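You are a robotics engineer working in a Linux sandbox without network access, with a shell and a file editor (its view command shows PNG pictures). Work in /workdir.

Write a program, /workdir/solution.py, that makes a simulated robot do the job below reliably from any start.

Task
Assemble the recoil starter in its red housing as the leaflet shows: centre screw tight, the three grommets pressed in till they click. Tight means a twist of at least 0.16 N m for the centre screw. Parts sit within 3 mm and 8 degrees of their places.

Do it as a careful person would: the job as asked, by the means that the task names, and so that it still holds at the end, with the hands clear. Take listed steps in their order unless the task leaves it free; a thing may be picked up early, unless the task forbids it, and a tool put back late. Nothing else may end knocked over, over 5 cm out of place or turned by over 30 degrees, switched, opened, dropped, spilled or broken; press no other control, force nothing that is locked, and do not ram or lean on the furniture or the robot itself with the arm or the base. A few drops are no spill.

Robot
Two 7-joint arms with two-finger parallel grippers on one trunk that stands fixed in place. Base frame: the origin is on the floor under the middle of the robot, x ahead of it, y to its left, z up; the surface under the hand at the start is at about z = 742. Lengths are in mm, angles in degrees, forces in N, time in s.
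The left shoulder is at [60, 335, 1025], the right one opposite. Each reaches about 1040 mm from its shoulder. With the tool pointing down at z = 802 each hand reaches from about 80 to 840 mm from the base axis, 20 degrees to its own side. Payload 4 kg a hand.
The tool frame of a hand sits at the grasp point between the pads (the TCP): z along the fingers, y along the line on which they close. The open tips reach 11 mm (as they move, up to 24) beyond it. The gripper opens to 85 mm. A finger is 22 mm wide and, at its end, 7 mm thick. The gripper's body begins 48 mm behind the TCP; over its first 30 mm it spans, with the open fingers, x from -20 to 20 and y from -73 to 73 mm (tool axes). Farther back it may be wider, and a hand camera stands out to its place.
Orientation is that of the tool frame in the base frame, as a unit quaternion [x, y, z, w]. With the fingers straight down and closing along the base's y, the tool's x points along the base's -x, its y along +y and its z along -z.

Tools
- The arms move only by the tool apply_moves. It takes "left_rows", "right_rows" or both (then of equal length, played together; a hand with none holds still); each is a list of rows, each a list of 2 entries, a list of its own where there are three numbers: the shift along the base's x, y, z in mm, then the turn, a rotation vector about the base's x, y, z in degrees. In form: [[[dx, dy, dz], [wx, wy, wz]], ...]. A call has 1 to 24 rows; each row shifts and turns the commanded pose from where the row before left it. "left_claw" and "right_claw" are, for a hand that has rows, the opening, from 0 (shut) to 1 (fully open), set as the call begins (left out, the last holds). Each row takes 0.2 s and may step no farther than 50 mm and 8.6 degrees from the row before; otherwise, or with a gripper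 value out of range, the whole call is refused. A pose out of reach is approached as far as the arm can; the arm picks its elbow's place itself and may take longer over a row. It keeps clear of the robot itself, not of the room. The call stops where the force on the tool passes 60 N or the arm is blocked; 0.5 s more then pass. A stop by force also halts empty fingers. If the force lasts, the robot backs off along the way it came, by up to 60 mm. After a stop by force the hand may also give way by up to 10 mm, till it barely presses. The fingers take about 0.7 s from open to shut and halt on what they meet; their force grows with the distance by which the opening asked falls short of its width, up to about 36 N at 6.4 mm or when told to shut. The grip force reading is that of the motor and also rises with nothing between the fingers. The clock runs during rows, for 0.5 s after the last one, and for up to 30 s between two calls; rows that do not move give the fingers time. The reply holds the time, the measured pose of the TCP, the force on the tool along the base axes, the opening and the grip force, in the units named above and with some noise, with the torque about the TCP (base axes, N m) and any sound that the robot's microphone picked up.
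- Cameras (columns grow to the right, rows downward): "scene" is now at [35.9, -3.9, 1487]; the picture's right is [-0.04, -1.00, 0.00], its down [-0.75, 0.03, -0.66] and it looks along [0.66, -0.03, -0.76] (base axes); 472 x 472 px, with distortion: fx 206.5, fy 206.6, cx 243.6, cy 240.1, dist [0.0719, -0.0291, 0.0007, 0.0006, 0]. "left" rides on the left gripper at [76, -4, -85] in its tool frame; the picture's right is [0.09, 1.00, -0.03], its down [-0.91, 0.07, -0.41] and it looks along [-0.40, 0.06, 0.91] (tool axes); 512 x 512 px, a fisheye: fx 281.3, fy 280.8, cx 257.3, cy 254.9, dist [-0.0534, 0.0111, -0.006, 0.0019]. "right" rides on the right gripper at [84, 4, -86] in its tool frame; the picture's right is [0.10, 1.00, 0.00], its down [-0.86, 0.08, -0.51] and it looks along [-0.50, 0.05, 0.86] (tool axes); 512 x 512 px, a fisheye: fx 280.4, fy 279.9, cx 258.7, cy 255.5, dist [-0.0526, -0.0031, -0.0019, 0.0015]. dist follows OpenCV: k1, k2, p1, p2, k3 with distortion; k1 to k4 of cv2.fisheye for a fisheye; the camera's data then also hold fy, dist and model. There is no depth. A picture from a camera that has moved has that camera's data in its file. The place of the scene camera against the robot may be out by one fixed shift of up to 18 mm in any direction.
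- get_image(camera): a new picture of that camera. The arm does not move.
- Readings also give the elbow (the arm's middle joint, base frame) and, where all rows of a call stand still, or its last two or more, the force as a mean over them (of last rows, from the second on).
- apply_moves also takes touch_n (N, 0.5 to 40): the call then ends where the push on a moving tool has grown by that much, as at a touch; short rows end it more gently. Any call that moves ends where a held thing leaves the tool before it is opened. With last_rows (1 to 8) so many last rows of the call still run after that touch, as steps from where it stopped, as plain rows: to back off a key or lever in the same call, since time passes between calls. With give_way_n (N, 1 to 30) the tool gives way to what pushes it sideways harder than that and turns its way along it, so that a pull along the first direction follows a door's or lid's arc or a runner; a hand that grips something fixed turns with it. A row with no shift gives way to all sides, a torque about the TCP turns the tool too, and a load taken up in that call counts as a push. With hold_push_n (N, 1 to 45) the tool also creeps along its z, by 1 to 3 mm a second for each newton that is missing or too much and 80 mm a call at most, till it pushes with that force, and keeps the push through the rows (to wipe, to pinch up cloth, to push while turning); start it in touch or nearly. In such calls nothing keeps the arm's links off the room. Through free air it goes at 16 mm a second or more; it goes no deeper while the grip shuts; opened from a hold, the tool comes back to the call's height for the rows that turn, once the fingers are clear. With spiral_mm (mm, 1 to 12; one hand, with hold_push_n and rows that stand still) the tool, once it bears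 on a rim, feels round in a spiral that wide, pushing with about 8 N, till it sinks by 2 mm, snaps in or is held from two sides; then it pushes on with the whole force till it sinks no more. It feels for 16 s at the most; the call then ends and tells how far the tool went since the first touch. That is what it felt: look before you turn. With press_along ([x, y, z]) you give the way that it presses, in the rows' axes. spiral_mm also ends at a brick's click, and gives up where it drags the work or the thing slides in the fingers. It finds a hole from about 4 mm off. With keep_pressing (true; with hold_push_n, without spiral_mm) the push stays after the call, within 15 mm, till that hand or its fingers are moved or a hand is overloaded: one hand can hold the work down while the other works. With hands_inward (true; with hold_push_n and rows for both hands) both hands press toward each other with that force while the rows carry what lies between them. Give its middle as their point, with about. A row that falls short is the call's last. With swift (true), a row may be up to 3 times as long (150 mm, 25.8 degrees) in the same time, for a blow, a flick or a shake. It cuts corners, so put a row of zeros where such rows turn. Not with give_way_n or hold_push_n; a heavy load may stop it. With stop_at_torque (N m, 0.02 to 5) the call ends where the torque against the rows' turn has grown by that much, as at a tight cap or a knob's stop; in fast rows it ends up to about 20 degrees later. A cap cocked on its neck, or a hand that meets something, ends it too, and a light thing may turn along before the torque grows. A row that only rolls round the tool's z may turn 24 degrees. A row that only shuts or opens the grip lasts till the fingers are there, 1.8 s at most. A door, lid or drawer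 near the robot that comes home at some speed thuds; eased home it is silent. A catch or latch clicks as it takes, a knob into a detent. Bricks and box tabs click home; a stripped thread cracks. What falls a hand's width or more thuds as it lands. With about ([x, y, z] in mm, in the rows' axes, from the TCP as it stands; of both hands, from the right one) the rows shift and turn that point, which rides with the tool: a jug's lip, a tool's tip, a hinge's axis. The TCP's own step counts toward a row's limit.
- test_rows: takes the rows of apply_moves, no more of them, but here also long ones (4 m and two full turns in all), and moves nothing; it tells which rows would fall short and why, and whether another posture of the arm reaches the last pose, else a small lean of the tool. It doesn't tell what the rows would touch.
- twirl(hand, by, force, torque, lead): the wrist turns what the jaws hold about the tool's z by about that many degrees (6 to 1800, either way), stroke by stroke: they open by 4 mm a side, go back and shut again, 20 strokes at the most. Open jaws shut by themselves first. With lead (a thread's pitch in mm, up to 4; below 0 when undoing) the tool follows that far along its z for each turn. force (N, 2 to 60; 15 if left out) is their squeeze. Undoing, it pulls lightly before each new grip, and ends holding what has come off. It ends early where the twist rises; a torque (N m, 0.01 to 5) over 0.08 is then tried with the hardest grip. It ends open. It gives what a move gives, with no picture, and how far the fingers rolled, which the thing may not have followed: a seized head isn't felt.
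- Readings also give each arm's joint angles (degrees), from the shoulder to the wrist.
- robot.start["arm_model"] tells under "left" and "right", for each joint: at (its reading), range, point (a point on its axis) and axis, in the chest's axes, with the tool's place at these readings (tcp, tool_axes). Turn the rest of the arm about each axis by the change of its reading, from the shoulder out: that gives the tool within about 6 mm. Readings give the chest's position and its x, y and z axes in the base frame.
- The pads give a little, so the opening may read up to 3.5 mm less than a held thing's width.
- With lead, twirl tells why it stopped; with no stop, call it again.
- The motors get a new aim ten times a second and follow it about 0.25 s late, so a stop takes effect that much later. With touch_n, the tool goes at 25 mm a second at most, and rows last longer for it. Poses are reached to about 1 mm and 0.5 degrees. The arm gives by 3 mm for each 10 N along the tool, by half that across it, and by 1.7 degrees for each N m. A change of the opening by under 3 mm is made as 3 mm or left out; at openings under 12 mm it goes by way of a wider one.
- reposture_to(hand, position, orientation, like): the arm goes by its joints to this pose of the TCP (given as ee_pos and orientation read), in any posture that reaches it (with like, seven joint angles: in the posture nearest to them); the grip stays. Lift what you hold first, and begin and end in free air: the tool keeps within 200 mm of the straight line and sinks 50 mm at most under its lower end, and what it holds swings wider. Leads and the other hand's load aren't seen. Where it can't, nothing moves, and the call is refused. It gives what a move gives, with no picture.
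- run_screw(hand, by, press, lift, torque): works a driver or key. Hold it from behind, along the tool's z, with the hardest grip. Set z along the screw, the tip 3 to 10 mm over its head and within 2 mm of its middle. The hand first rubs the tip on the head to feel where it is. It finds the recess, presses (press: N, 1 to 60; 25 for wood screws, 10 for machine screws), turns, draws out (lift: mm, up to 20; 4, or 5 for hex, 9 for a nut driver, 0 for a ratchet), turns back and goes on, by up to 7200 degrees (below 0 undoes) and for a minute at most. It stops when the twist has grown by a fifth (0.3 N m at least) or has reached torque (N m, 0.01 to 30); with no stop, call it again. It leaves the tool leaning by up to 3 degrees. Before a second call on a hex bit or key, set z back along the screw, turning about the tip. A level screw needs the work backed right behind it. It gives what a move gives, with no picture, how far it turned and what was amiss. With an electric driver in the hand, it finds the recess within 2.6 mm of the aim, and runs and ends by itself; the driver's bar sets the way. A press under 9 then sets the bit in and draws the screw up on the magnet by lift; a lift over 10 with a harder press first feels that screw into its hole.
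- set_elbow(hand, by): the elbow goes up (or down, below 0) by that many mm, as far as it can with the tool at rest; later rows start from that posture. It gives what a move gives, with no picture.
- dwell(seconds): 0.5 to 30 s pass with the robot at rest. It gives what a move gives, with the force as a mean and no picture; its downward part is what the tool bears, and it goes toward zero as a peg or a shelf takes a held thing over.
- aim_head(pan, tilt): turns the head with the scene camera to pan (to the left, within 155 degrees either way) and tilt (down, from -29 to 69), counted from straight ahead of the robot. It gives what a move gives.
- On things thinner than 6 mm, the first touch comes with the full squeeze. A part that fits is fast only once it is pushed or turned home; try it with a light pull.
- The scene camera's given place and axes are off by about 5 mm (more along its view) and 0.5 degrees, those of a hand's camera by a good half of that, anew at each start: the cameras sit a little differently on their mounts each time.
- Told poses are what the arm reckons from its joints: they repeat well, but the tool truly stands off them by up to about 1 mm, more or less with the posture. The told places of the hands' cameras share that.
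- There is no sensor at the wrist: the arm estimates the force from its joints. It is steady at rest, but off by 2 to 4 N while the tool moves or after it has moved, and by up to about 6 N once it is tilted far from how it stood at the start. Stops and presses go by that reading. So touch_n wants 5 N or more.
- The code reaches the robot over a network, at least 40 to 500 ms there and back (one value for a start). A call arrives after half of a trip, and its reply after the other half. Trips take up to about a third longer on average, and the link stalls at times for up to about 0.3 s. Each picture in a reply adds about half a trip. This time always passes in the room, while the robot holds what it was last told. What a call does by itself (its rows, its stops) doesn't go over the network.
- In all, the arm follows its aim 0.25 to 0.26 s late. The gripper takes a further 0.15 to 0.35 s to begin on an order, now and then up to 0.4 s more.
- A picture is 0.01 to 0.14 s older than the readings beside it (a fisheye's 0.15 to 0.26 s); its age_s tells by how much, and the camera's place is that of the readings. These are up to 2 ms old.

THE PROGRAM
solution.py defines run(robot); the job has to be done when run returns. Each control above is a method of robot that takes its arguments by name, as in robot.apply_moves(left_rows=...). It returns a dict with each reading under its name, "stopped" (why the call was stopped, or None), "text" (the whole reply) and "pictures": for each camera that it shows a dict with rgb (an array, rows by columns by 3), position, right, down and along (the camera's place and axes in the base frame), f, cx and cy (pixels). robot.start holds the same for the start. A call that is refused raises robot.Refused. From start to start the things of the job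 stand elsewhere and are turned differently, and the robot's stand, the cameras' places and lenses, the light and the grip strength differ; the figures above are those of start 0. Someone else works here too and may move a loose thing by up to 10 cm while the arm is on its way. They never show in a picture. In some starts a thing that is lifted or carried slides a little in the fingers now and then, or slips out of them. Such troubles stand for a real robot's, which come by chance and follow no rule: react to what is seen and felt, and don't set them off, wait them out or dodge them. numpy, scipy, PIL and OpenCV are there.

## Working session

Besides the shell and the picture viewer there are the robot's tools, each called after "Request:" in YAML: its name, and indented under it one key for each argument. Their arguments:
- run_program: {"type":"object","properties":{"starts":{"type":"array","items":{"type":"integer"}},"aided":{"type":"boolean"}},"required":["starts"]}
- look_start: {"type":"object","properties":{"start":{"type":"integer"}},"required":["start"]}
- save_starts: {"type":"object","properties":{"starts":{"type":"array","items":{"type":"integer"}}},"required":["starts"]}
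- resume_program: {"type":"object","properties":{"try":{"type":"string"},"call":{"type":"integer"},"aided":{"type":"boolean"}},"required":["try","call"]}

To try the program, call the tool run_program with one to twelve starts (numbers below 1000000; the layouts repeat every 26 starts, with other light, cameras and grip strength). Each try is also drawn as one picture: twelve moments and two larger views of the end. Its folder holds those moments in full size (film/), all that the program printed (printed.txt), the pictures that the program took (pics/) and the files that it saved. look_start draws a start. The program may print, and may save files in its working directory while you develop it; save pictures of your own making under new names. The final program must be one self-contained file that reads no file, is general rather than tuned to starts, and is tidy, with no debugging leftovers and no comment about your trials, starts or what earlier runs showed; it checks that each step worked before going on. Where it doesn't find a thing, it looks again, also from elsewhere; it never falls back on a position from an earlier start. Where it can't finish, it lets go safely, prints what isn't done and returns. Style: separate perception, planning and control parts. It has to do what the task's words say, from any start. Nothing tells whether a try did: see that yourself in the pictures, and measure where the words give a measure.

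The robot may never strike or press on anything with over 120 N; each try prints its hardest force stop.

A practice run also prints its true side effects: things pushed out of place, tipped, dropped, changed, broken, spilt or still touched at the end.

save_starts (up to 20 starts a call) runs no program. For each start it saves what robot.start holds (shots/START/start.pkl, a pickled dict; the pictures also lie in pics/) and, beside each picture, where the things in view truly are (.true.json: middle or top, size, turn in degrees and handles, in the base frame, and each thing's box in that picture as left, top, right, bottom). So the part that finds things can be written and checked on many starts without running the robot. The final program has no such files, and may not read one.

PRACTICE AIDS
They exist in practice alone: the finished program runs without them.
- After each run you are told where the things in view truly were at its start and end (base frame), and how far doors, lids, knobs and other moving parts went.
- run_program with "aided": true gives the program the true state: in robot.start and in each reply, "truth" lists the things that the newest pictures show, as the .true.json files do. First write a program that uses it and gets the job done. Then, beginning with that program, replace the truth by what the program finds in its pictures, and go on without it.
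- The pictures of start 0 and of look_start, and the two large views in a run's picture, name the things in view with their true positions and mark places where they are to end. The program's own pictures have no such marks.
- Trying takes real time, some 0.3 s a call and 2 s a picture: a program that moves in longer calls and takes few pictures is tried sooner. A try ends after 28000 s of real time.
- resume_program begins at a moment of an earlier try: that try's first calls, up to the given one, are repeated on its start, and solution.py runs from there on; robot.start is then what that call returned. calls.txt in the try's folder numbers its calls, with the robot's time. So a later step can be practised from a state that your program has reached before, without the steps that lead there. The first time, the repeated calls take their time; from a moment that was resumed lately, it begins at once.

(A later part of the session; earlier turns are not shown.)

```bash
cd /workdir && cat src/25_scene.py src/30_planning.py
```

```text
# =============================================================================
# Perception: finding and following the things on the bench
# =============================================================================

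BENCH_HEIGHT = 742.0
GRAIN = {HANDLE: 3.0, RIM: 2.5, TRAY: 4.0, PULLEY: 1.6, CASSETTE: 1.2, PLATE: 1.2}
FINE_GRAIN = 0.8
LEAST_SUPPORT = {HANDLE: 0.4, DRIVER: 0.4, RIM: 0.5, HOUSING: 0.45, TRAY: 0.55, CASSETTE: 0.45, PULLEY: 0.4, PLATE: 0.55,
                 GROMMET: 0.55, PAWL: 0.5, SHIM: 0.55, SPRING: 0.52, SCREW: 0.48}

# The leans, other than upright, in which a thing can come to rest.
FALLEN = {CASSETTE: (12, 180), SHIM: (20,), PULLEY: (12, 180), PAWL: (180, 90, -90), SPRING: (25, 90),
          PLATE: (15, 180), SCREW: (66, 180), GROMMET: (72, 90, 180), DRIVER: (86.5,)}


def resting(shape, scale, level, rotation=np.eye(3)):
    """The body over the origin, turned like this, with its lowest point at the level."""
    body = Body(shape, pose(rotation=rotation), scale)
    return body.moved(Z * (level - body.cloud[:, 2].min()))


def is_seen(body):
    return body is not None and body.support >= LEAST_SUPPORT[body.shape]


def nearest_views(views, point, count):
    seeing = [view for view in views if view.sees(point[None])[0]]
    return sorted(seeing, key=lambda view: norm(view.eye - point))[:count]


def mark_bearing(views, body, radius, height, weights, others=()):
    """The bearing on a circle round the body's axis at which a tone stands out from its neighbours."""
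    points = body.point(radius * bearing(np.arange(360.0)) + height * Z)
    contrast = np.zeros(360)
    for view in views:
        seen = view.sees(points, others)
        tone = np.full(360, np.nan)
        tone[seen] = windows(view.tones @ weights, view.project(points[seen]), 0).ravel()
        tone = np.mean([np.roll(tone, k) for k in range(-3, 4)], 0)
        contrast += np.nan_to_num(tone - np.maximum(np.roll(tone, 12), np.roll(tone, -12)))
    return contrast


def orient(views, body, others=()):
    """Turns a nearly round body about its axis till its small features match the pictures."""
    if body.shape is CASSETTE:
        return body.spun(mark_bearing(views, body, 32.5, 11, Z, others).argmax() + 90)
    if body.shape is HOUSING:
        return body.spun(120 * mark_bearing(views, body, 58, 25, Y - X, [body])[::120].argmax())
    if body.shape is RIM:
        return body.at(orient(views, replace(body, shape=LUGS)).frame)
    if body.shape in (LUGS, PULLEY):
        options = [body.spun(angle) for angle in np.arange(0, body.shape.period, 3.75) - body.shape.period / 2]
        return max(options, key=lambda option: sum(view.match(option, 0, others).item() for view in views))
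    return body


def refine(views, body, spread, reach=4.0, others=()):
    """The body's pose by the pictures, from a guess that is up to reach mm off."""
    body = triangulate(views, body, reach, spread, others)
    body = fit(views, body, spread, reaches=(4, 3, 2.5, 2), others=others)
    return fit(views, orient(views, body, others), spread, reaches=(2.5, 2, 1.5, 1.5), others=others)


def locate(views, guesses, centre, radius, spread, known=(), others=(), count=4):
    """The likeliest pose of a thing within the radius, or None."""
    grain = GRAIN.get(guesses[0].shape, FINE_GRAIN)
    centre = np.array([centre[0], centre[1], guesses[0].middle[2]])
    rough = [body for view in views for body in search(view, guesses, centre, radius, grain, known)]
    found = [refine(nearest_views(views, body.middle, 4), body, spread, 4 * grain, others)
             for body in distinct(rough, 3 * grain, count)]
    return max(found, key=lambda body: body.support, default=None)


class Scene:
    """What is known of the bench: the housing, the tray, the loose things and the fitted parts."""

    def __init__(self):
        self.housing = self.tray = None
        self.loose = []
        self.seated = []

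    @property
    def floor(self):
        return self.housing.position[2] if self.housing else BENCH_HEIGHT

    @property
    def fitted(self):
        return self.contents(self.housing)

    def contents(self, housing):
        return [part.carried(housing.frame) for part in self.seated]

    def bodies(self, *without):
        return [body for body in (self.housing, self.tray, *self.fitted, *self.loose)
                if body is not None and body not in without]

    def parts(self, shape):
        return [part for part in self.loose if part.shape is shape]

    def find_housing(self, views):
        scales = [self.housing.scale] if self.housing else (0.9, 0.96, 1.02, 1.08)
        guesses = [resting(RIM, scale, self.floor).spun(yaw) for scale in scales for yaw in (0, 40, 80)]
        spread = (10, 10, 2, 0, 0, 10) if self.housing else (10, 10, 10, 0, 0, 10, 5)
        rim = locate(views, guesses, np.mean([view.eye for view in views], 0), 350, spread, count=2)
        if rim is not None:
            near = nearest_views(views, rim.middle, 4)
            rims = [refine(near, replace(rim, scale=rim.scale * change), spread, others=self.contents(rim))
                    for change in ([1] if self.housing else (0.95, 0.975, 1, 1.025, 1.05))]
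            rim = max(rims, key=lambda body: body.support)
            print('  find housing', rim.position, round(rim.scale, 3), round(rim.support, 2))  #D
        if is_seen(rim):
            self.housing = orient(views, replace(rim, shape=HOUSING))
        return is_seen(rim)

    def find_tray(self, views):
        guesses = [resting(TRAY, self.housing.scale, self.floor).spun(yaw) for yaw in range(0, 360, 5)]
        tray = locate(views, guesses, self.housing.position, 330, (10, 10, 2, 0, 0, 5), [self.housing])
        self.tray = tray if is_seen(tray) else self.tray
        print('  find tray', tray and (tray.position, round(tray.support, 2)))  #D

    def laid_out(self, shape):
        """The poses in which a part can have been laid out, over the origin."""
        scale, top = self.housing.scale, self.floor + 10 * self.housing.scale
        if shape in (CASSETTE, PULLEY, PLATE):
            return [resting(shape, scale, self.floor)]
        if shape is PAWL:
            return [resting(shape, scale, top).spun(yaw) for yaw in range(0, 360, 15)]
        if shape is SHIM:
            rib = self.tray.frame[:3, 0]
            return [resting(shape, scale, top + 8 * scale),
                    *(resting(shape, scale, top, turn(rib * lean)) for lean in (-26, -17, 0, 17, 26))]
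        return [resting(shape, scale, top + rise * scale) for rise in ((0, 4.8) if shape is SCREW else (0,))]

    def find_laid_out(self, views, shape, centre, radius):
        self.add(locate(views, self.laid_out(shape), centre, radius, self.spread(shape),
                        [self.housing, *self.loose], self.bodies()))

    def find_stray(self, views, shape, centre, radius):
        """Looks for a part that may lie any way up, on the bench, on the tray or in the housing."""
        rotations = [turn(Z * yaw) @ turn(Y * lean) for lean in (0, *FALLEN[shape])
                     for yaw in range(0, 360, 20 if lean % 180 > 45 or shape is PAWL else 60 if lean % 180 else 360)]
        known = [*self.loose, *(part for part in self.fitted if part.shape is shape)]
        areas = [(5, centre, radius, [self.housing, *known])]
        if norm((self.housing.position - centre)[:2]) < radius:
            areas.append((self.fitted[-1].middle[2] - self.floor if self.seated else 10,
                          self.housing.position, 70 + shape.radius, known))
        found = [locate(views, [resting(shape, self.housing.scale, self.floor + level, r) for r in rotations],
                        middle, extent, (6, 6, 15, 8, 8, 8), blanked, self.bodies(), count=8)
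                 for level, middle, extent, blanked in areas]
        self.add(max(filter(None, found), key=lambda part: part.support, default=None))

    def find_driver(self, views, centre, radius):
        guesses = [replace(resting(DRIVER, 1.0, self.floor - 1, turn(Z * yaw) @ turn(Y * lean)), shape=HANDLE)
                   for lean in FALLEN[DRIVER] for yaw in range(0, 360, 10)]
        handle = locate(views, guesses, centre, radius, (5, 5, 3, 3, 3, 4, 4))
        if handle is not None:
            self.add(fit(views, replace(handle, shape=DRIVER), (2, 2, 2, 1, 1, 1, 1), others=self.bodies()))

    def add(self, part):
        """Enters a loose thing, if the pictures bear it out, and gives it back."""
        if part: print('  see', part.shape.name[-6:], part.position, round(part.tilt), round(part.yaw), round(part.support, 2))  #D
        if not is_seen(part):
            return None
        if part.shape is PULLEY and abs(wrap(part.yaw - self.housing.yaw)) > 90:
            part = part.spun(180)
        self.loose.append(part)
        return part

    def follow_part(self, views, part):
        """Updates a loose thing and the tray by close views.  Gives None if the thing has gone."""
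        if self.tray and self.tray.shape.distance(self.tray.local(part.middle)) < 40:
            tray = refine(views, self.tray, (2, 2, 2, 0.3, 0.3, 1), 3, self.loose)
            self.tray = tray if is_seen(tray) else self.tray
        self.loose.remove(part)
        spread = self.spread(part.shape) if part.tilt < 5 else (3, 3, 2, 8, 8, 6)
        return self.add(refine(views, part, spread, 6, self.bodies()))

    def follow_housing(self, views):
        """Updates the housing's pose.  Tells whether it is still about where it was."""
        depth = 2 if len(views) > 1 else 0.1
        level = self.housing.at(pose(self.housing.position, turn(Z * self.housing.yaw)))
        moved = triangulate(views, level, 6, (5, 5, depth), self.fitted)
        spun = moved.at(orient(views, replace(moved, shape=LUGS)).frame)
        housing = max((fit(views, start, (3, 3, depth, 0.2, 0.2, 4), reaches=(5, 4, 3, 2, 1.5, 1.5),
                           others=self.contents(start)) for start in distinct([moved, spun], 1, 2)),
                      key=lambda body: body.support)
        print('  housing', housing.position - self.housing.position, round(wrap(housing.yaw - self.housing.yaw), 1), round(housing.support, 2))  #D
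        if is_seen(housing):
            self.housing = housing
        return is_seen(housing)

    def follow_pulley(self, views):
        index = [part.shape for part in self.seated].index(PULLEY)
        fitted = self.fitted
        pulley = fit(views, fitted.pop(index), (0.5, 0.5, 0.3, 0.1, 0.1, 4), others=[self.housing, *fitted])
        self.seated[index] = pulley.carried(inv(self.housing.frame))
        print('  pulley', self.seated[index].position, round(self.seated[index].yaw, 1), round(pulley.support, 2))  #D

    def seat(self, step):
        """The part of this step as it is to sit."""
        base = next(body for body in (self.housing, *self.fitted) if body.shape is step.base)
        return Body(step.shape, pose(base.point(step.place), base.frame[:3, :3]), base.scale).spun(step.yaw)

    def sits(self, views, step):
        """Tells whether the views show the part of this step in its seat."""
        seat = self.seat(step)
        part = refine(views, seat, (2, 2, 4, 2, 2, 5), 5, self.bodies())
        offset = seat.local(part.position)
        spin = wrap(part.yaw - seat.yaw, step.shape.period) if step.shape.period else 0
        print('  sits', offset, round(part.tilt, 1), round(spin, 1), round(part.support, 2))  #D
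        return (part.support > 0.7 * LEAST_SUPPORT[step.shape] and norm(offset[:2]) < 2.2 and offset[2] < 2.6
                and part.tilt < 8 and abs(spin) < 8)

    def enter(self, step):
        self.seated.append(self.seat(step).carried(inv(self.housing.frame)))

    @staticmethod
    def spread(shape):
        tilt = {SHIM: 8, SCREW: 1.5, GROMMET: 1.5}.get(shape, 0.3)
        return 3, 3, 2, tilt, tilt, 6


# =============================================================================
# Planning: what an arm reaches, and how the fingers keep clear of things
# =============================================================================

DOWN = np.diag([-1.0, 1.0, -1.0])
DRIVER_SLANT = 38.0
DRIVER_OPENING = 44.0


def attitude(yaw, pitch=0.0):
    """A tool's rotation: fingers down, pitched away from the camera's side, and yawed."""
    return turn(Z * yaw) @ turn(-Y * pitch) @ DOWN


def tips(tool):
    return transform(tool, 24 * Z)


def raised(tool, height):
    """The pose, lifted if need be till the fingertips are at this height."""
    return shifted(tool, Z * max(0, height - tips(tool)[2]))


def separation(a, b):
    """Distance between two poses, with a degree counted as a millimetre."""
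    return np.hypot(norm((a - b)[:3, 3]), norm(turn_vector(a @ inv(b))))


class Reach:
    """How far one arm stretches and how far its wrist rolls."""

    def __init__(self, start, side):
        model = start["arm_model"][side]
        joints = np.array(model["point"])
        self.shoulder = joints[1] + start["chest position"]
        self.span = norm(joints[3] - joints[1]) + norm(joints[5] - joints[3]) - 14
        self.hand_length = norm(model["tcp"] - joints[5])
        self.sense = 1 if side == "left" else -1

    def spare(self, tool):
        """How much farther the wrist could go from the shoulder."""
        return self.span - norm(transform(tool, -Z * self.hand_length) - self.shoulder)

    def split(self, tool):
        """The tool's lean, and its yaw counted without passing the wrist's stop."""
        lean = swing(-Z, tool[:3, 2])
        yaw = azimuth(turn(-lean) @ -tool[:3, 0])
        middle = azimuth(tool[:3, 3] - self.shoulder) + self.sense * 145
        return lean, middle + wrap(yaw - middle)

    def roll(self, tool):
        """How far the wrist is rolled from where the camera faces the shoulder."""
        return self.sense * (self.split(tool)[1] - azimuth(tool[:3, 3] - self.shoulder))

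    def leaned(self, tool, pivot=None):
        """The pose itself, or leaned toward the shoulder by as little as brings it within reach."""
        pivot = tips(tool) if pivot is None else pivot
        axis = unit(np.cross(pivot - self.shoulder, Z))
        for _ in range(200):
            if self.spare(tool) >= 0:
                break
            tool = turned(tool, 0.25 * axis, pivot)
        return tool

    def effort(self, tool):
        """How awkward a pose is for the arm."""
        roll = self.roll(tool)
        if not -10 < roll < 305:
            return np.inf
        camera_ahead = max(0, tool[0, 0])
        return ((max(0, -self.spare(tool)) / 9) ** 2 + (angle_between(-Z, tool[:3, 2]) / 14) ** 2
                + ((roll - 40) / 170) ** 2 + camera_ahead * max(0, tool[0, 3] - 620) / 30)

    def path(self, a, b, step):
        (lean_a, yaw_a), (lean_b, yaw_b) = self.split(a), self.split(b)
        shift = (b - a)[:3, 3]
        count = int(max(norm(shift) / step, (abs(yaw_b - yaw_a) + norm(lean_b - lean_a)) / 8.4)) + 1
        return [pose(a[:3, 3] + t * shift, turn(lean_a + t * (lean_b - lean_a)) @ attitude(yaw_a + t * (yaw_b - yaw_a)))
                for t in np.arange(1, count + 1) / count]


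@dataclass(frozen=True)
class Pinch:
    """A way to hold a part: the point between the fingertips, the width, and the tool's yaw."""
    centre: tuple
    width: float
    yaw: float = 0.0
    cost: float = 0.0


PINCHES = {
    CASSETTE: [Pinch((0, 0, 5.3), 58, yaw, abs(yaw - 90) / 100) for yaw in (45, 70, 90, 110, 135, 270)],
    SHIM: [Pinch((0, 0, -depth), 30, 0, cost) for depth, cost in ((3, 0), (2, 1), (1, 4), (0, 12), (-0.5, 30))],
    PULLEY: [Pinch((0, 0, 12), 56, yaw) for yaw in (0, 30, 60, 85, 140, 180, 240)],
    PAWL: [Pinch((1.24, 6.43, 1.8), 23.6, yaw) for yaw in (-11, 169)],
    SPRING: [Pinch((0, 0, 2), 21.4)],
    PLATE: [Pinch((0, 0, 2), 54)],
    SCREW: [Pinch((0, 0, 12.9), 10)],
    GROMMET: [Pinch((0, 0, 10), 13), Pinch((0, 0, 11.5), 13, 0, 2)],
}


@dataclass(frozen=True, eq=False)
class Grasp:
    """A planned hold: the tool's poses for picking and for placing, and the jaws' widths."""
    cost: float
    pick: np.ndarray = None
    place: np.ndarray = None
    width: float = 0.0
    opening: float = 0.0


class Surroundings:
    """The things round a part that the hand has to keep clear of."""

    def __init__(self, part, others, floor):
        self.part, self.floor = part, floor
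        self.others = [other for other in others if other.shape.distance(other.local(part.middle)) < 60]
        cloud = np.concatenate([np.zeros((0, 3)), *(other.cloud for other in self.others)])
        self.cloud = cloud[norm(cloud - part.middle, axis=1) < 75]

    def clearance(self, tool, width, opening):
        """The least gap round the hand while its jaws move between the two widths."""
        own = transform(inv(tool), self.part.cloud)
        points = np.concatenate([transform(inv(tool), self.cloud), own[abs(own[:, 1]) > width / 2 + 0.3]])
        points[:, 1] = abs(points[:, 1])
        centres, halves = np.concatenate([hand_boxes(width), hand_boxes(opening), CAMERA_BOX], 1)
        beyond = abs(points[:, None] - centres) - halves
        gaps = norm(np.maximum(beyond, 0), axis=2) + np.minimum(beyond.max(2), 0)
        corners = (centres + halves * CORNERS[:, None]).reshape(-1, 3)
        corners = transform(tool, np.concatenate([corners, corners * (1, -1, 1)]))
        return min(gaps.min(initial=np.inf), corners[:, 2].min() - self.floor,
                   *(other.shape.distance(other.local(corners)).min() for other in self.others))

    def best_tool(self, reach, grip, width, opening, limit):
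        """The cheapest tool pose that has the part in this grip, with its cost."""
        spins = (0,) if self.part.shape.period else range(0, 360, 10)
        tools = [self.part.frame @ pose(rotation=turn(Z * spin)) @ grip for spin in spins]
        best = None
        for effort, tool in sorted(((reach.effort(tool), tool) for tool in tools), key=lambda pair: pair[0]):
            if effort >= limit:
                break
            cost = effort + 12 * np.exp(-self.clearance(tool, width, opening) / 0.7)
            if cost < limit:
                limit, best = cost, tool
        return (np.inf if best is None else limit), best


def plan_grasp(reach, source, target):
    """The cheapest grasp that takes the part from one of the surroundings to the other."""
    part, best = source.part, Grasp(300.0)
    for pinch, pitch, offset, play in product(PINCHES[part.shape], (0, 7, -7, 14, -14, 22, -22, 32, -32, -45, -60),
                                              (0, 4, -4, 7, -7), (9, 5)):
        width = pinch.width * part.scale
        cost = pinch.cost + (offset / 6) ** 2 + (9 - play) / 2
        grip = (pose(np.multiply(pinch.centre, part.scale), attitude(pinch.yaw, pitch))
                @ pose((offset, 0, -tip_reach(width))))
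        tools = []
        for surroundings in (source, target):
            if cost < best.cost:
                extra, tool = surroundings.best_tool(reach, grip, width, width + play, best.cost - cost)
                cost += extra
                tools.append(tool)
        if cost < best.cost:
            best = Grasp(cost, *tools, width, width + play)
    return best


def second_viewpoint(reach, near):
    """A reachable pose from which the camera sees the spot under the near pose from another side."""
    ahead = unit(-near[:3, 0] * (1, 1, 0))
    side = np.cross(Z, ahead)
    options = [shifted(near, a * ahead + b * side) for a, b in ((70, 0), (50, 40), (50, -40), (0, 60), (0, -60))]
    return max(options, key=lambda tool: min(0, reach.spare(tool)))


def placing_pose(reach, load, seat, planned, lead):
    """The tool pose, near the planned one, that has the held part in line with its seat."""
    spins = np.arange(0, 360, load.shape.period or 1)
    tool = min((seat.spun(spin).frame @ inv(load.frame) for spin in spins), key=lambda t: separation(t, planned))
    return shifted(reach.leaned(shifted(tool, lead * Z), seat.position + lead * Z), -lead * Z)


def driver_grip(reach, driver, slant, most_roll):
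    """The tool pose that takes a lying screwdriver by its handle, at a slant to its axis, or None.

    The hand is rolled toward the shoulder, away from what stands behind, by as little as brings it within reach.
    """
    along = unit(driver.axis * (1, 1, 0))
    handle = driver.point(160 * Z)
    upright = pose(handle, turn(swing(along, driver.axis)) @ attitude(azimuth(along), slant - 90))
    sense = np.sign(np.cross(along, Z) @ (reach.shoulder - handle))
    corners = CORNERS * (8, DRIVER_OPENING / 2 + 6, 0) + Z * tip_reach(32)
    for roll in range(8, most_roll + 1, 2):
        tool = turned(upright, driver.axis * sense * roll, handle)
        depth = transform(tool, corners)[:, 2].min() - (handle[2] - 13 * driver.scale)
        tool = tool @ pose(Z * depth / -tool[2, 2])
        if reach.spare(tool) > 0 and reach.effort(tool) < np.inf:
            return tool
    return None


def handy_place(reach, driver, others):
    """The nearest pose on the bench, no farther back, in which the screwdriver can be taken for work."""
    def rear(body):
        return body.cloud[:, 0].max()

    moves = product(range(0, 121, 8), (0, -40, 40), range(-180, 180, 5))
    for pull, aside, spin in sorted(moves, key=lambda m: max(np.hypot(m[0], m[1]) / 50, abs(m[2]) / 30)):
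        moved = driver.at(turned(driver.frame, spin * Z, driver.middle)).moved((-pull, aside, 0))
        spine = moved.point(np.outer(np.arange(0, 201, 10), Z))
        gaps = np.min([other.shape.distance(other.local(spine)) for other in others], 0)
        if (rear(moved) <= max(rear(driver), 740) and gaps.min() > 4 and gaps[13:].min() > 36
                and driver_grip(reach, moved, DRIVER_SLANT, 12) is not None):
            return moved
    return None


def driving_pose(load, point, yaw):
    """The tool pose that stands the held screwdriver upright with its tip at the point."""
    rotation = attitude(yaw, DRIVER_SLANT)
    rotation = turn(swing(rotation @ load.axis, Z)) @ rotation
    return pose(point - rotation @ load.position, rotation)


def driving_sweep(reach, load, point):
    """The first and the last yaw of a clockwise stroke with the screwdriver."""
    last = azimuth(point - reach.shoulder) - 22
    return max(yaw for yaw in last + np.arange(0, 131, 5) if reach.spare(driving_pose(load, point, yaw)) > 3), last


def pressing_poses(presser, holder, housing, grommet):
    """Tool poses, well apart, for shut fingers on a grommet and for the other hand's on the housing's rim."""
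    def options(reach, points, leans):
        for point, lean, roll in product(points, leans, (0, 45, 90)):
            yaw = azimuth(point - reach.shoulder) + reach.sense * roll
            tool = reach.leaned(pose(point, turn(-X * reach.sense * lean) @ attitude(yaw)) @ pose(-24 * Z))
            yield tool, transform(tool, HAND_BALLS[:, :3]), reach.effort(tool)

    def cost(pair):
        (_, a, effort_a), (_, b, effort_b) = pair
        gap = (norm(a[:, None] - b, axis=2) - HAND_BALLS[:, 3:] - HAND_BALLS[:, 3]).min()
        return 3 * effort_a + effort_b + 40 * np.exp(-gap / 15)

    ear = azimuth(housing.local(grommet.position))
    rim = housing.point(53.5 * bearing(ear + np.array([92, 150, 180, 210, 268])) + 28 * Z)
    best = min(product(options(presser, [grommet.point(16 * Z)], (0, 5)), options(holder, rim, (0, 10, 20))), key=cost)
    return best[0][0], best[1][0]


@dataclass(frozen=True, eq=False)
class Step:
    """A step of the leaflet.

    The part goes to a place on its base.  It begins to engage lead mm above that place,
    and the fingers may let go of it from slack mm above it.
    """
    shape: Shape
    base: Shape
    place: np.ndarray
    lead: float
    slack: float = 0.0
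    yaw: float = 0.0


# The screw is first stood in the post; it is home when the top of its flange is at this height.
FLANGE_HOME = 46.5
STACK = [Step(CASSETTE, HOUSING, 4 * Z, 40),
         Step(SHIM, HOUSING, 15 * Z, 29, slack=12),
         Step(PULLEY, HOUSING, 16.6 * Z, 27.4),
         Step(PAWL, PULLEY, 19 * Z + PIN * X, 7),
         Step(PAWL, PULLEY, 19 * Z - PIN * X, 7, yaw=180),
         Step(SPRING, HOUSING, 35.6 * Z, 8.4, slack=1),
         Step(PLATE, HOUSING, 44 * Z, 2),
         Step(SCREW, HOUSING, 41.2 * Z, 4.8, slack=1)]
MOUNTS = [Step(GROMMET, HOUSING, ear + 21.2 * Z, 6.8, slack=2) for ear in EARS]
```

```bash
cd /workdir && cat src/40_control.py src/50_task.py
```

```text
# =============================================================================
# Control: the moves of one arm
# =============================================================================

FULL_OPENING = 85.0
TOUCH = 6.0


class Trouble(Exception):
    """Something did not go as planned."""


class Dropped(Trouble):
    """The held part has left the fingers."""


class Arm:
    """One arm with its hand and camera.

    aim is the commanded pose, tool the measured one, and load the held part in the tool frame.
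    """

    def __init__(self, robot, side):
        self.robot, self.side = robot, side
        self.reach = Reach(robot.start, side)
        self.read(robot.start)
        self.aim = self.tool
        self.load = None
        self.idle_force = 0.0
        self.mounts = []
        self.correction = np.eye(4)

    @property
    def held(self):
        return self.load.carried(self.tool)

    @property
    def probe(self):
        """The hand's working point in the tool frame, with z pointing back up: the fingertips or the driver's tip."""
        return self.load.frame if self.load and self.load.shape is DRIVER else pose(24 * Z, DOWN)

    @property
    def point(self):
        return (self.tool @ self.probe)[:3, 3]

    @property
    def push(self):
        return self.force[2] - self.idle_force

    @property
    def wrist_play(self):
        """How far the wrist's joints are from their stops."""
        ranges = np.array(self.robot.start["arm_model"][self.side]["range"])
        return (ranges[4:, 1] - np.abs(self.reply[self.side + "_joint angles"][4:])).min()

    def read(self, reply):
        self.reply = reply
        self.tool = pose(reply[self.side + "_ee_pos"],
                         Rotation.from_quat(reply[self.side + "_orientation"]).as_matrix())
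        self.width = reply[self.side + "_width"]
        self.force = np.array(reply[self.side + "_contact_force"])
        self.torque = np.array(reply[self.side + "_wrist_torque"])

    def play(self, frames, opening=None, **options):
        """Runs through these commanded poses, one a row.  Tells whether the move was stopped."""
        if opening is not None:
            options[self.side + "_claw"] = float(np.clip(opening / FULL_OPENING, 0, 1))
        while frames:
            chunk = [self.aim, *frames[:24]]
            rows = [[(b - a)[:3, 3].tolist(), turn_vector(b @ inv(a)).tolist()] for a, b in zip(chunk, chunk[1:])]
            self.read(self.robot.apply_moves(**{self.side + "_rows": rows}, **options))
            self.aim, frames = chunk[-1], frames[24:]
            reason = self.reply["stopped"]
            if reason:
                self.aim = self.tool
                if "left the tool" not in reason:
                    return True
                if self.load:
                    raise Dropped(f"the {self.load.shape.name} slipped out of the fingers")
                row = min(range(1, len(chunk)), key=lambda k: separation(chunk[k], self.tool))
                frames = self.reach.path(self.aim, chunk[row], 20) + chunk[row + 1:] + frames
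        return False

    def move(self, *targets, step=40.0, rest=0, opening=None, **options):
        frames = [self.aim]
        for target in targets:
            frames += self.reach.path(frames[-1], target, step)
        return self.play(frames[1:] + frames[-1:] * rest, opening, **options)

    def wait(self, rows=3, opening=None):
        self.play([self.aim] * rows, opening)

    def travel(self, target, height, opening=None):
        """Goes to the target, with the fingertips at least this high on the way."""
        way = [self.reach.leaned(frame) for frame in (raised(self.aim, height), raised(target, height), target)]
        if self.move(*way, rest=2, opening=opening):
            raise Trouble(f"the {self.side} arm was stopped on its way")

    def settle(self, target, tolerance):
        """Comes down on the target again and again, allowing for the joints' friction, till it is met."""
        aim = target
        for slack in (1, 1, 1.2, 1.5, 2):
            self.move(shifted(aim, 6 * Z), step=15)
            self.move(aim, step=2, rest=2)
            miss = self.point - (target @ self.probe)[:3, 3]
            if norm(miss[:2]) < slack * tolerance:
                break
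            aim = shifted(aim, -0.85 * miss)
        return miss

    def lower(self, height, step=2.0):
        """Lowers the tool till it is at this height.  Tells whether it touched something before."""
        self.idle_force = self.force[2]
        for _ in range(3):
            left = self.tool[2, 3] - height
            if abs(left) < 0.3:
                break
            if self.move(shifted(self.aim, -left * Z), step=step, rest=1, touch_n=TOUCH) or self.push > TOUCH:
                return True
        return False

    def bear(self, push, spot, spin=0.0):
        """Takes one step toward pressing on the spot with this force, turning clockwise about the working point."""
        shift = 0.5 * (spot - self.point)
        shift[2] = np.clip((self.push - push) / 2.8, -3, 3)
        spun = self.aim @ self.probe @ pose(rotation=turn(-spin * Z)) @ inv(self.probe)
        self.move(shifted(spun, shift), step=6 if spin else 1.5, rest=1)

    def press(self, push):
        """Presses down with this force where the hand touches.  Gives that spot."""
        spot = self.point
        for _ in range(8):
            if self.push > push - 2.5 or self.point[2] < spot[2] - 6:
                break
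            self.bear(push, spot)
        return spot

    def lift_off(self, distance):
        """Takes the push off and rises by the distance."""
        height = self.tool[2, 3] + distance
        self.rise(distance + max(self.push, 0) / 2, step=4, rest=1)
        if self.tool[2, 3] < height - 2:
            self.rise(height - self.tool[2, 3], rest=1)
        self.aim = self.tool

    def rise(self, distance, step=8.0, rest=0):
        self.move(self.reach.leaned(shifted(self.aim, distance * Z)), step=step, rest=rest)

    def release(self, opening):
        self.load = None
        self.wait(5, opening)

    def look(self):
        picture = self.robot.get_image(camera=self.side)["pictures"][self.side]
        axes = np.array([picture["right"], picture["down"], picture["along"]], float).T
        told = pose(picture["position"], Rotation.from_matrix(axes).as_matrix())
        self.mounts.append(inv(self.tool) @ told)
        mount = np.median(self.mounts, 0)
        mount = pose(mount[:3, 3], Rotation.from_matrix(mount[:3, :3]).as_matrix())
        tool = told @ inv(mount)
        view = View(picture, tool @ self.correction @ mount, tool, self.width)
        view.held = [self.load.carried(tool)] if self.load else []
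        return view

    def calibrate(self, views):
        """Corrects the camera's told place by where these views show the finger pads."""
        change = inv(pad_error(views))
        self.correction = change @ self.correction
        for view in views:
            view.camera = view.tool @ change @ inv(view.tool) @ view.camera



# =============================================================================
# Control: the job
# =============================================================================

ATTEMPTS = 5
SURVEY = (((550, 300), (650, 200), (570, 80)), ((570, 0), (670, -100), (570, -180)))
PECKS = ((0, 0), (0, 0), (0.9, 0), (-0.9, 0), (0, 0.9), (0, -0.9))
TIGHT = 0.16


class Job:
    def __init__(self, robot):
        self.arms = [Arm(robot, "left"), Arm(robot, "right")]
        self.arm = None
        self.scene = Scene()
        self.last_seen = None
        self.grasp = None

    # ---- Looking ----

    @property
    def clear_height(self):
        return self.scene.floor + (240 if self.arm and self.arm.load and self.arm.load.shape is DRIVER else 82)

    def park(self, arm):
        arm.travel(pose((420, 380 * arm.reach.sense, 1000), attitude(0)), self.clear_height + 40, FULL_OPENING)

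    def use(self, arm):
        if arm is not self.arm:
            self.park(next(other for other in self.arms if other is not arm))
            self.arm = arm
        return arm

    def use_nearest(self, point):
        if self.arm is None or not self.arm.load and point[1] * self.arm.reach.sense < -90:
            self.use(self.arms[int(point[1] < 0)])
        return self.arm

    def look_down(self, point, height, opening=FULL_OPENING):
        """A view with the camera about over the point and the hand this high above the bench."""
        arm = self.arm
        target = pose((min(point[0] + 50, 730), point[1], self.scene.floor + height), attitude(0))
        arm.travel(raised(target, self.clear_height), self.clear_height + 20, None if arm.load else opening)
        return arm.look()

    def look_round(self, point, height):
        """Two views of the point from its left and its right."""
        self.use_nearest(point)
        return [self.look_down(point + side * height * Y, height) for side in (0.35, -0.35)]

    def study(self, near, opening=None):
        """Two close views of the spot under a pose, ending at that pose."""
        arm, high = self.arm, raised(near, self.clear_height)
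        arm.travel(second_viewpoint(arm.reach, high), self.clear_height, opening)
        first = arm.look()
        arm.travel(near, self.clear_height)
        return [first, arm.look()]

    def survey(self, shift=0):
        """Finds the housing, the tray and the parts that lie as they were laid out."""
        scene, views = self.scene, []
        for arm, spots in zip(self.arms, SURVEY):
            self.use(arm)
            views += [self.look_down(np.add(spot, shift), 173, opening) for spot, opening in zip(spots, (55, 70, 85))]
            arm.calibrate(views[-3:])
        if not scene.find_housing(views):
            raise Trouble("the housing was not found")
        scene.loose = []
        scene.find_tray(views[3:])
        wanted = [step.shape for step in (STACK + MOUNTS)[len(scene.seated):]]
        for shape in (PULLEY, CASSETTE, PLATE):
            if shape in wanted:
                scene.find_laid_out(views[:3], shape, (600, 200), 330)
        if scene.tray:
            views = [self.look_down(scene.tray.point(along * Y), 115) for along in (-60, 0, 60)]
            for shape in (GROMMET, PAWL, SHIM, SPRING, SCREW):
                for _ in range(wanted.count(shape)):
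                    scene.find_laid_out(views, shape, scene.tray.position, 130)

    def find(self, shape):
        """The loose things of this shape.  If none is known, looks for one, outward from where it was last seen."""
        scene = self.scene
        start = scene.housing.position if self.last_seen is None else self.last_seen
        pitch = 210 if shape in (DRIVER, PULLEY, CASSETTE, PLATE) else 150
        spots = [start + pitch * np.array([x, y, 0]) for x, y in product((0, 0.8, -0.8), (0, -1, 1))]
        for spot in sorted(spots, key=lambda spot: norm(spot - start)):
            if scene.parts(shape):
                break
            if 380 < spot[0] < 880:
                views = self.look_round(spot, 0.8 * pitch)
                if shape is DRIVER:
                    scene.find_driver(views, spot, 280)
                else:
                    scene.find_stray(views, shape, spot, 0.85 * pitch)
        if not scene.parts(shape):
            raise Trouble(f"the {shape.name} was not found")
        return scene.parts(shape)

    def follow_part(self, views, part):
        self.last_seen = part.middle
        seen = self.scene.follow_part(views, part)
        if seen is None:
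            raise Trouble(f"the {part.shape.name} is no longer where it was")
        return seen

    def follow_housing(self, views):
        """Tells whether the views show the housing about where it was.  If not, finds it anew."""
        scene = self.scene
        if scene.follow_housing(views):
            return True
        for shift in (0 * X, -80 * X, 90 * Y, -90 * Y):
            if scene.find_housing(self.look_round(scene.housing.position + shift, 190)):
                return False
        raise Trouble("the housing was not found")

    # ---- Fitting the parts ----

    def plan(self, arm, part, step):
        scene = self.scene
        others = scene.bodies(part)
        return plan_grasp(arm.reach, Surroundings(part, others, scene.floor),
                          Surroundings(scene.seat(step).moved(step.slack * Z), others, scene.floor))

    def pick(self, step):
        options = [(arm, part, self.plan(arm, part, step)) for part in self.find(step.shape) for arm in self.arms]
        arm, part, grasp = min(options, key=lambda o: o[2].cost - o[0].reach.sense * o[1].position[1] / 100)
        if grasp.pick is not None:
            self.use(arm)
            part = self.follow_part(self.study(shifted(grasp.pick, 25 * Z), grasp.opening + 25), part)
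            grasp = self.plan(arm, part, step)
        if grasp.pick is None:
            raise Trouble(f"the {step.shape.name} cannot be gripped as it lies")
        print('  grasp', arm.side, round(grasp.cost, 1), *[np.round(np.hstack(arm.reach.split(t))[[0, 1, 3]]) for t in (grasp.pick, grasp.place)], part.local(transform(grasp.pick, Z * tip_reach(grasp.width))), round(grasp.opening - grasp.width))  #D
        self.grip(part, grasp)

    def grip(self, part, grasp):
        """From just over the part: shuts the fingers on it and lifts it."""
        arm, self.grasp = self.arm, grasp
        pick, hover = arm.reach.leaned(grasp.pick), 24 if part.shape is DRIVER else 14
        self.scene.loose.remove(part)
        arm.travel(shifted(pick, (hover + 7) * Z), self.scene.floor + 45, grasp.opening)
        arm.settle(shifted(pick, hover * Z), 0.5)
        touched = arm.lower(pick[2, 3])
        print('  down', touched, tips(arm.tool) - tips(pick))  #D
        if touched and arm.tool[2, 3] > pick[2, 3] + 2.5:
            raise Trouble(f"the fingers met something over the {part.shape.name}")
        arm.wait(6, 0)
        view = arm.look()
        print('  width', round(arm.width - grasp.width, 1))  #D
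        if not -3.5 < arm.width - grasp.width < 2.5:
            raise Trouble(f"the fingers missed the {part.shape.name}")
        arm.load = part.carried(inv(view.tool)).moved(-Y * transform(inv(view.tool), tips(pick))[1])
        self.check_load([view])
        arm.rise(20, step=4)

    def check_load(self, views):
        """Updates the held thing's pose in the fingers by the last of the views."""
        arm, view = self.arm, views[-1]
        if arm.width < self.grasp.width - 6:
            raise Dropped(f"the {arm.load.shape.name} slipped out of the fingers")
        view.held = []
        if arm.load.shape is DRIVER:
            part = fit([view], arm.load.carried(view.tool), (2, 1.5, 1, 1, 3, 1), view.tool[:3, :3], (8, 6, 4, 3, 2, 1.5, 1.5))
        else:
            part = fit([view], arm.load.carried(view.tool), (1, 0.5, 0.3, 0.5, 2, 3), view.tool[:3, :3])
        load = part.carried(inv(view.tool))
        print('  load', load.position - arm.load.position, turn_vector(load.frame @ inv(arm.load.frame)), round(load.support, 2), arm.width)  #D
        arm.load = load
        for view in views:
            view.held = [load.carried(view.tool)]

    def insert(self, step):
        arm, scene, lead = self.arm, self.scene, step.lead * self.scene.housing.scale

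        def placing():
            return placing_pose(arm.reach, arm.load, scene.seat(step), self.grasp.place, lead)

        for count, peck in enumerate(PECKS):
            views = self.study(shifted(placing(), (lead + 10) * Z))
            self.check_load(views)
            if not self.follow_housing(views):
                continue
            if step.base is PULLEY:
                scene.follow_pulley(views)
            place = placing()
            aside = turn(Z * arm.reach.split(place)[1]) @ (*peck, 0)
            miss = arm.settle(shifted(place, aside + (lead + 3) * Z), 0.3)
            touched = arm.lower(place[2, 3] - 1.5, step=1.5)
            print('  insert', miss, touched, tips(arm.tool) - tips(place), round(arm.push), 'call', len(arm.robot.log) - 1)  #D
            if arm.tool[2, 3] - place[2, 3] < step.slack + 1.2 + 0.25 * count:
                return
            arm.lift_off(10)
        raise Trouble(f"the {step.shape.name} does not go in")

    def inspect(self, step):
        """Tells whether the part of this step is seen in its seat."""
        arm = self.arm
        arm.rise(30, rest=2)
        views = [arm.look()]
        arm.travel(second_viewpoint(arm.reach, raised(arm.aim, self.clear_height)), self.clear_height, FULL_OPENING)
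        views.append(arm.look())
        if self.follow_housing(views) and self.scene.sits(views, step):
            return True
        views = self.look_round(self.scene.seat(step).position, 110)
        return self.follow_housing(views) and self.scene.sits(views, step)

    def fit_part(self, step):
        self.pick(step)
        self.insert(step)
        self.arm.release(self.grasp.opening)
        self.last_seen = self.scene.seat(step).position
        if not self.inspect(step):
            raise Trouble(f"the {step.shape.name} does not sit in its place")
        self.scene.enter(step)

    # ---- The screw ----

    def turns_along(self, angle):
        """Tells whether the housing has followed most of the hand's last turn by this angle."""
        before = self.scene.housing.yaw
        if not self.scene.follow_housing([self.arm.look()]):
            raise Trouble("the housing has moved")
        return wrap(before - self.scene.housing.yaw, 120) > 0.5 * angle

    def run_down(self):
        """Runs the screw down with the fingers, stroke by stroke, till it takes the housing along."""
        scene = self.scene

        def on_flange(arm, height):
            point = scene.housing.point(FLANGE_HOME * Z) + height * Z
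            yaw = azimuth(point - arm.reach.shoulder) + (195 if arm.side == "left" else 5)
            return arm.reach.leaned(pose(point + 24 * Z, attitude(yaw)))

        arm = self.use(min(self.arms, key=lambda arm: (round(angle_between(-Z, on_flange(arm, 7)[:3, 2])), arm is not self.arm)))
        heights, opening = [8.0], 10 * scene.housing.scale + 5
        for _ in range(22):
            arm.travel(on_flange(arm, heights[-1] + 12), 0 if len(heights) > 1 else self.clear_height, opening)
            if not self.follow_housing([arm.look()]):
                raise Trouble("the housing has moved")
            arm.settle(on_flange(arm, heights[-1] + 6), 0.8)
            home = on_flange(arm, 0)[2, 3]
            if not arm.lower(home - 4, step=1.5):
                raise Trouble("the fingers do not meet the screw")
            heights.append(arm.tool[2, 3] - home)
            spot = arm.press(9)
            arm.wait(5, 0)
            print('  stroke', round(heights[-1], 1), arm.width, round(arm.push))  #D
            seated = len(heights) > 6 and max(heights[-5:]) < 1.5 and heights[-5] - heights[-1] < 0.6
            for angle in () if arm.width < 7 else [100] * 2 if heights[-1] > 1.8 else [33] * 6:
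                arm.bear(9, spot, angle)
                if angle < 60 and self.turns_along(angle):
                    seated = True
                    break
            arm.release(opening)
            arm.lift_off(10)
            if seated:
                return
        raise Trouble("the screw does not run down")

    def take_driver(self, driver, slant, most_roll):
        arm = self.use(self.arms[0])
        pick = driver_grip(arm.reach, driver, slant, most_roll)
        if pick is not None:
            above = shifted(pick, 45 * Z)
            arm.travel(shifted(above, (-80, 0, 40)), self.clear_height + 20, DRIVER_OPENING)
            views = [arm.look()]
            arm.travel(above, self.clear_height)
            driver = self.follow_part([*views, arm.look()], driver)
            pick = driver_grip(arm.reach, driver, slant, most_roll + 4)
        if pick is None:
            raise Trouble("the screwdriver is out of reach")
        print('  driver grip', *arm.reach.split(pick), round(arm.reach.spare(pick)), round(driver.scale, 3))  #D
        self.grip(driver, Grasp(0, pick, pick, 32.5 * driver.scale, DRIVER_OPENING))

    def shift_driver(self, driver, target):
        """Takes the screwdriver from above, where the arm reaches farthest, and lays it at the target."""
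        self.take_driver(driver, 82, 28)
        spin = wrap(azimuth(target.axis) - azimuth(driver.axis))
        self.put_down(shifted(turned(self.grasp.pick, spin * Z, driver.middle), target.middle - driver.middle),
                      0 if driver.apart(target) < 45 and abs(spin) < 30 else self.scene.floor + 90)

    def fetch_driver(self):
        reach, driver = self.arms[0].reach, self.find(DRIVER)[0]
        handy = handy_place(reach, driver, self.scene.bodies(driver))
        if handy is None:
            raise Trouble("there is no room to take up the screwdriver")
        if handy.apart(driver) > 0.1:
            print('  shift driver', handy.middle - driver.middle, round(angle_between(handy.axis, driver.axis)))  #D
            self.shift_driver(driver, handy)
            driver = self.find(DRIVER)[0]
        self.take_driver(driver, DRIVER_SLANT, 16)

    def set_tip(self, peck):
        """Stands the screwdriver in the screw's recess, at the beginning of a stroke.  Gives the stroke's length."""
        arm, scene, views = self.arm, self.scene, []
        head = scene.housing.point((FLANGE_HOME + 4) * Z)
        first, last = driving_sweep(arm.reach, arm.load, head)
        for yaw in (first - 70, first):
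            arm.travel(driving_pose(arm.load, head + 25 * Z, yaw), 0 if views or arm.held.tilt < 15 else self.clear_height)
            views.append(arm.look())
        self.check_load(views)
        if not self.follow_housing(views):
            return 0
        head = scene.housing.point((FLANGE_HOME + 4) * Z)
        arm.settle(driving_pose(arm.load, head + turn(Z * first) @ (*peck, 4), first), 0.4)
        touched = arm.lower(arm.tool[2, 3] - 14, step=1.5)
        print('  tip', touched, arm.point - head, round(first), round(last), 'call', len(arm.robot.log) - 1)  #D
        return first - last if touched else 0

    def tighten(self):
        """Turns the screw with the screwdriver till the housing, pressed on the bench, turns along."""
        self.fetch_driver()
        arm = self.arm
        for peck in PECKS:
            sweep = self.set_tip(np.multiply(peck, 2))
            if not sweep:
                continue
            spot, following = arm.press(20), 0
            for _ in range(int(sweep / 8)):
                if arm.wrist_play < 10 or following == 2:
                    break
                arm.bear(20, spot, 8)
                following = following + 1 if self.turns_along(8) else 0
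                print('  drive', arm.point - spot, arm.force.round(), round(100 * (arm.torque + np.cross(arm.tool[:3, 3] - arm.point, arm.force) / 1000)[2]))  #D
            arm.lift_off(25)
            if following == 2:
                return
        raise Trouble("the screw does not come tight")

    def return_driver(self):
        self.put_down(self.grasp.pick, self.clear_height)

    # ---- The grommets ----

    def press_grommet(self, step):
        """Presses a grommet home with shut fingers, while the other hand keeps the housing from tipping."""
        scene = self.scene
        presser, holder = self.arms[::1 if scene.seat(step).position[1] > scene.housing.position[1] else -1]

        def poses():
            return pressing_poses(presser.reach, holder.reach, scene.housing, scene.seat(step))

        self.use(presser)
        if not self.follow_housing([self.look_down(scene.housing.position + side * Y, 120) for side in (40, -40)]):
            raise Trouble("the housing has moved")
        clicked = False
        try:
            for arm, tool in zip((presser, holder), poses()):
                arm.travel(shifted(tool, 14 * Z), self.clear_height, 0)
                arm.settle(shifted(tool, 7 * Z), 1.0)
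                print('  over', arm.side, np.round(np.hstack(arm.reach.split(tool))), arm.point - tips(tool))  #D
            for arm, push in ((holder, 22), (presser, 10)):
                if not arm.lower(arm.tool[2, 3] - 12):
                    raise Trouble("the housing has moved")
                spot = arm.press(push)
            for _ in range(14):
                clicked = clicked or "click" in presser.reply["text"]
                print('  press', presser.point - tips(poses()[0]), presser.force.round(), presser.reply[holder.side + '_contact_force'], extra(presser.reply))  #D
                if clicked or presser.push > 47:
                    break
                presser.bear(51, spot)
        finally:
            for arm in (presser, holder):
                arm.lift_off(25)
            self.park(holder)
        if not clicked:
            print('  NO CLICK')  #D

    # ---- Putting it together ----

    def put_down(self, tool, height):
        """Lays the held thing down with the tool at this pose."""
        arm = self.arm
        arm.travel(shifted(tool, 12 * Z), height)
        arm.lower(tool[2, 3] - 1)
        self.last_seen = arm.held.middle
        arm.release(self.grasp.opening)
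        arm.rise(45)

    def recover(self):
        """Empties the hand safely and lifts it clear."""
        arm = self.arm
        try:
            if arm.load and arm.width > 3:
                arm.wait()
                if arm.width > 3:
                    self.put_down(self.grasp.pick, self.clear_height)
        except Trouble as trouble:
            print(f"While putting down: {trouble}.")
        if arm.load:
            self.last_seen = arm.held.middle
        arm.release(arm.width + 7)
        arm.lift_off(30)

    def attempt(self, name, action, *arguments):
        """Tries an action till it works.  Tells whether it did."""
        self.last_seen = None
        for _ in range(ATTEMPTS):
            print('==', name, len(self.arms[0].robot.log) - 1)  #D
            try:
                action(*arguments)
                return True
            except Trouble as trouble:
                print(f"Trying to {name}: {trouble}.")
                self.recover()
        return False

    def run(self):
        tasks = [("find the parts", self.survey),
                 *((f"fit the {step.shape.name}", self.fit_part, step) for step in STACK),
                 ("run the screw down", self.run_down),
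                 ("tighten the screw", self.tighten),
                 ("put the screwdriver back", self.return_driver),
                 *(("fit a grommet", self.fit_part, step) for step in MOUNTS),
                 *(("press a grommet in", self.press_grommet, step) for step in MOUNTS)]
        while tasks and self.attempt(*tasks[0]):
            tasks.pop(0)
        final_views(self)  #D
        for arm in self.arms:
            self.park(arm)
        print("Not done: " + ", ".join(task[0] for task in tasks) + "." if tasks else "The starter is assembled.")


def run(robot):
    Job(robot).run()
```

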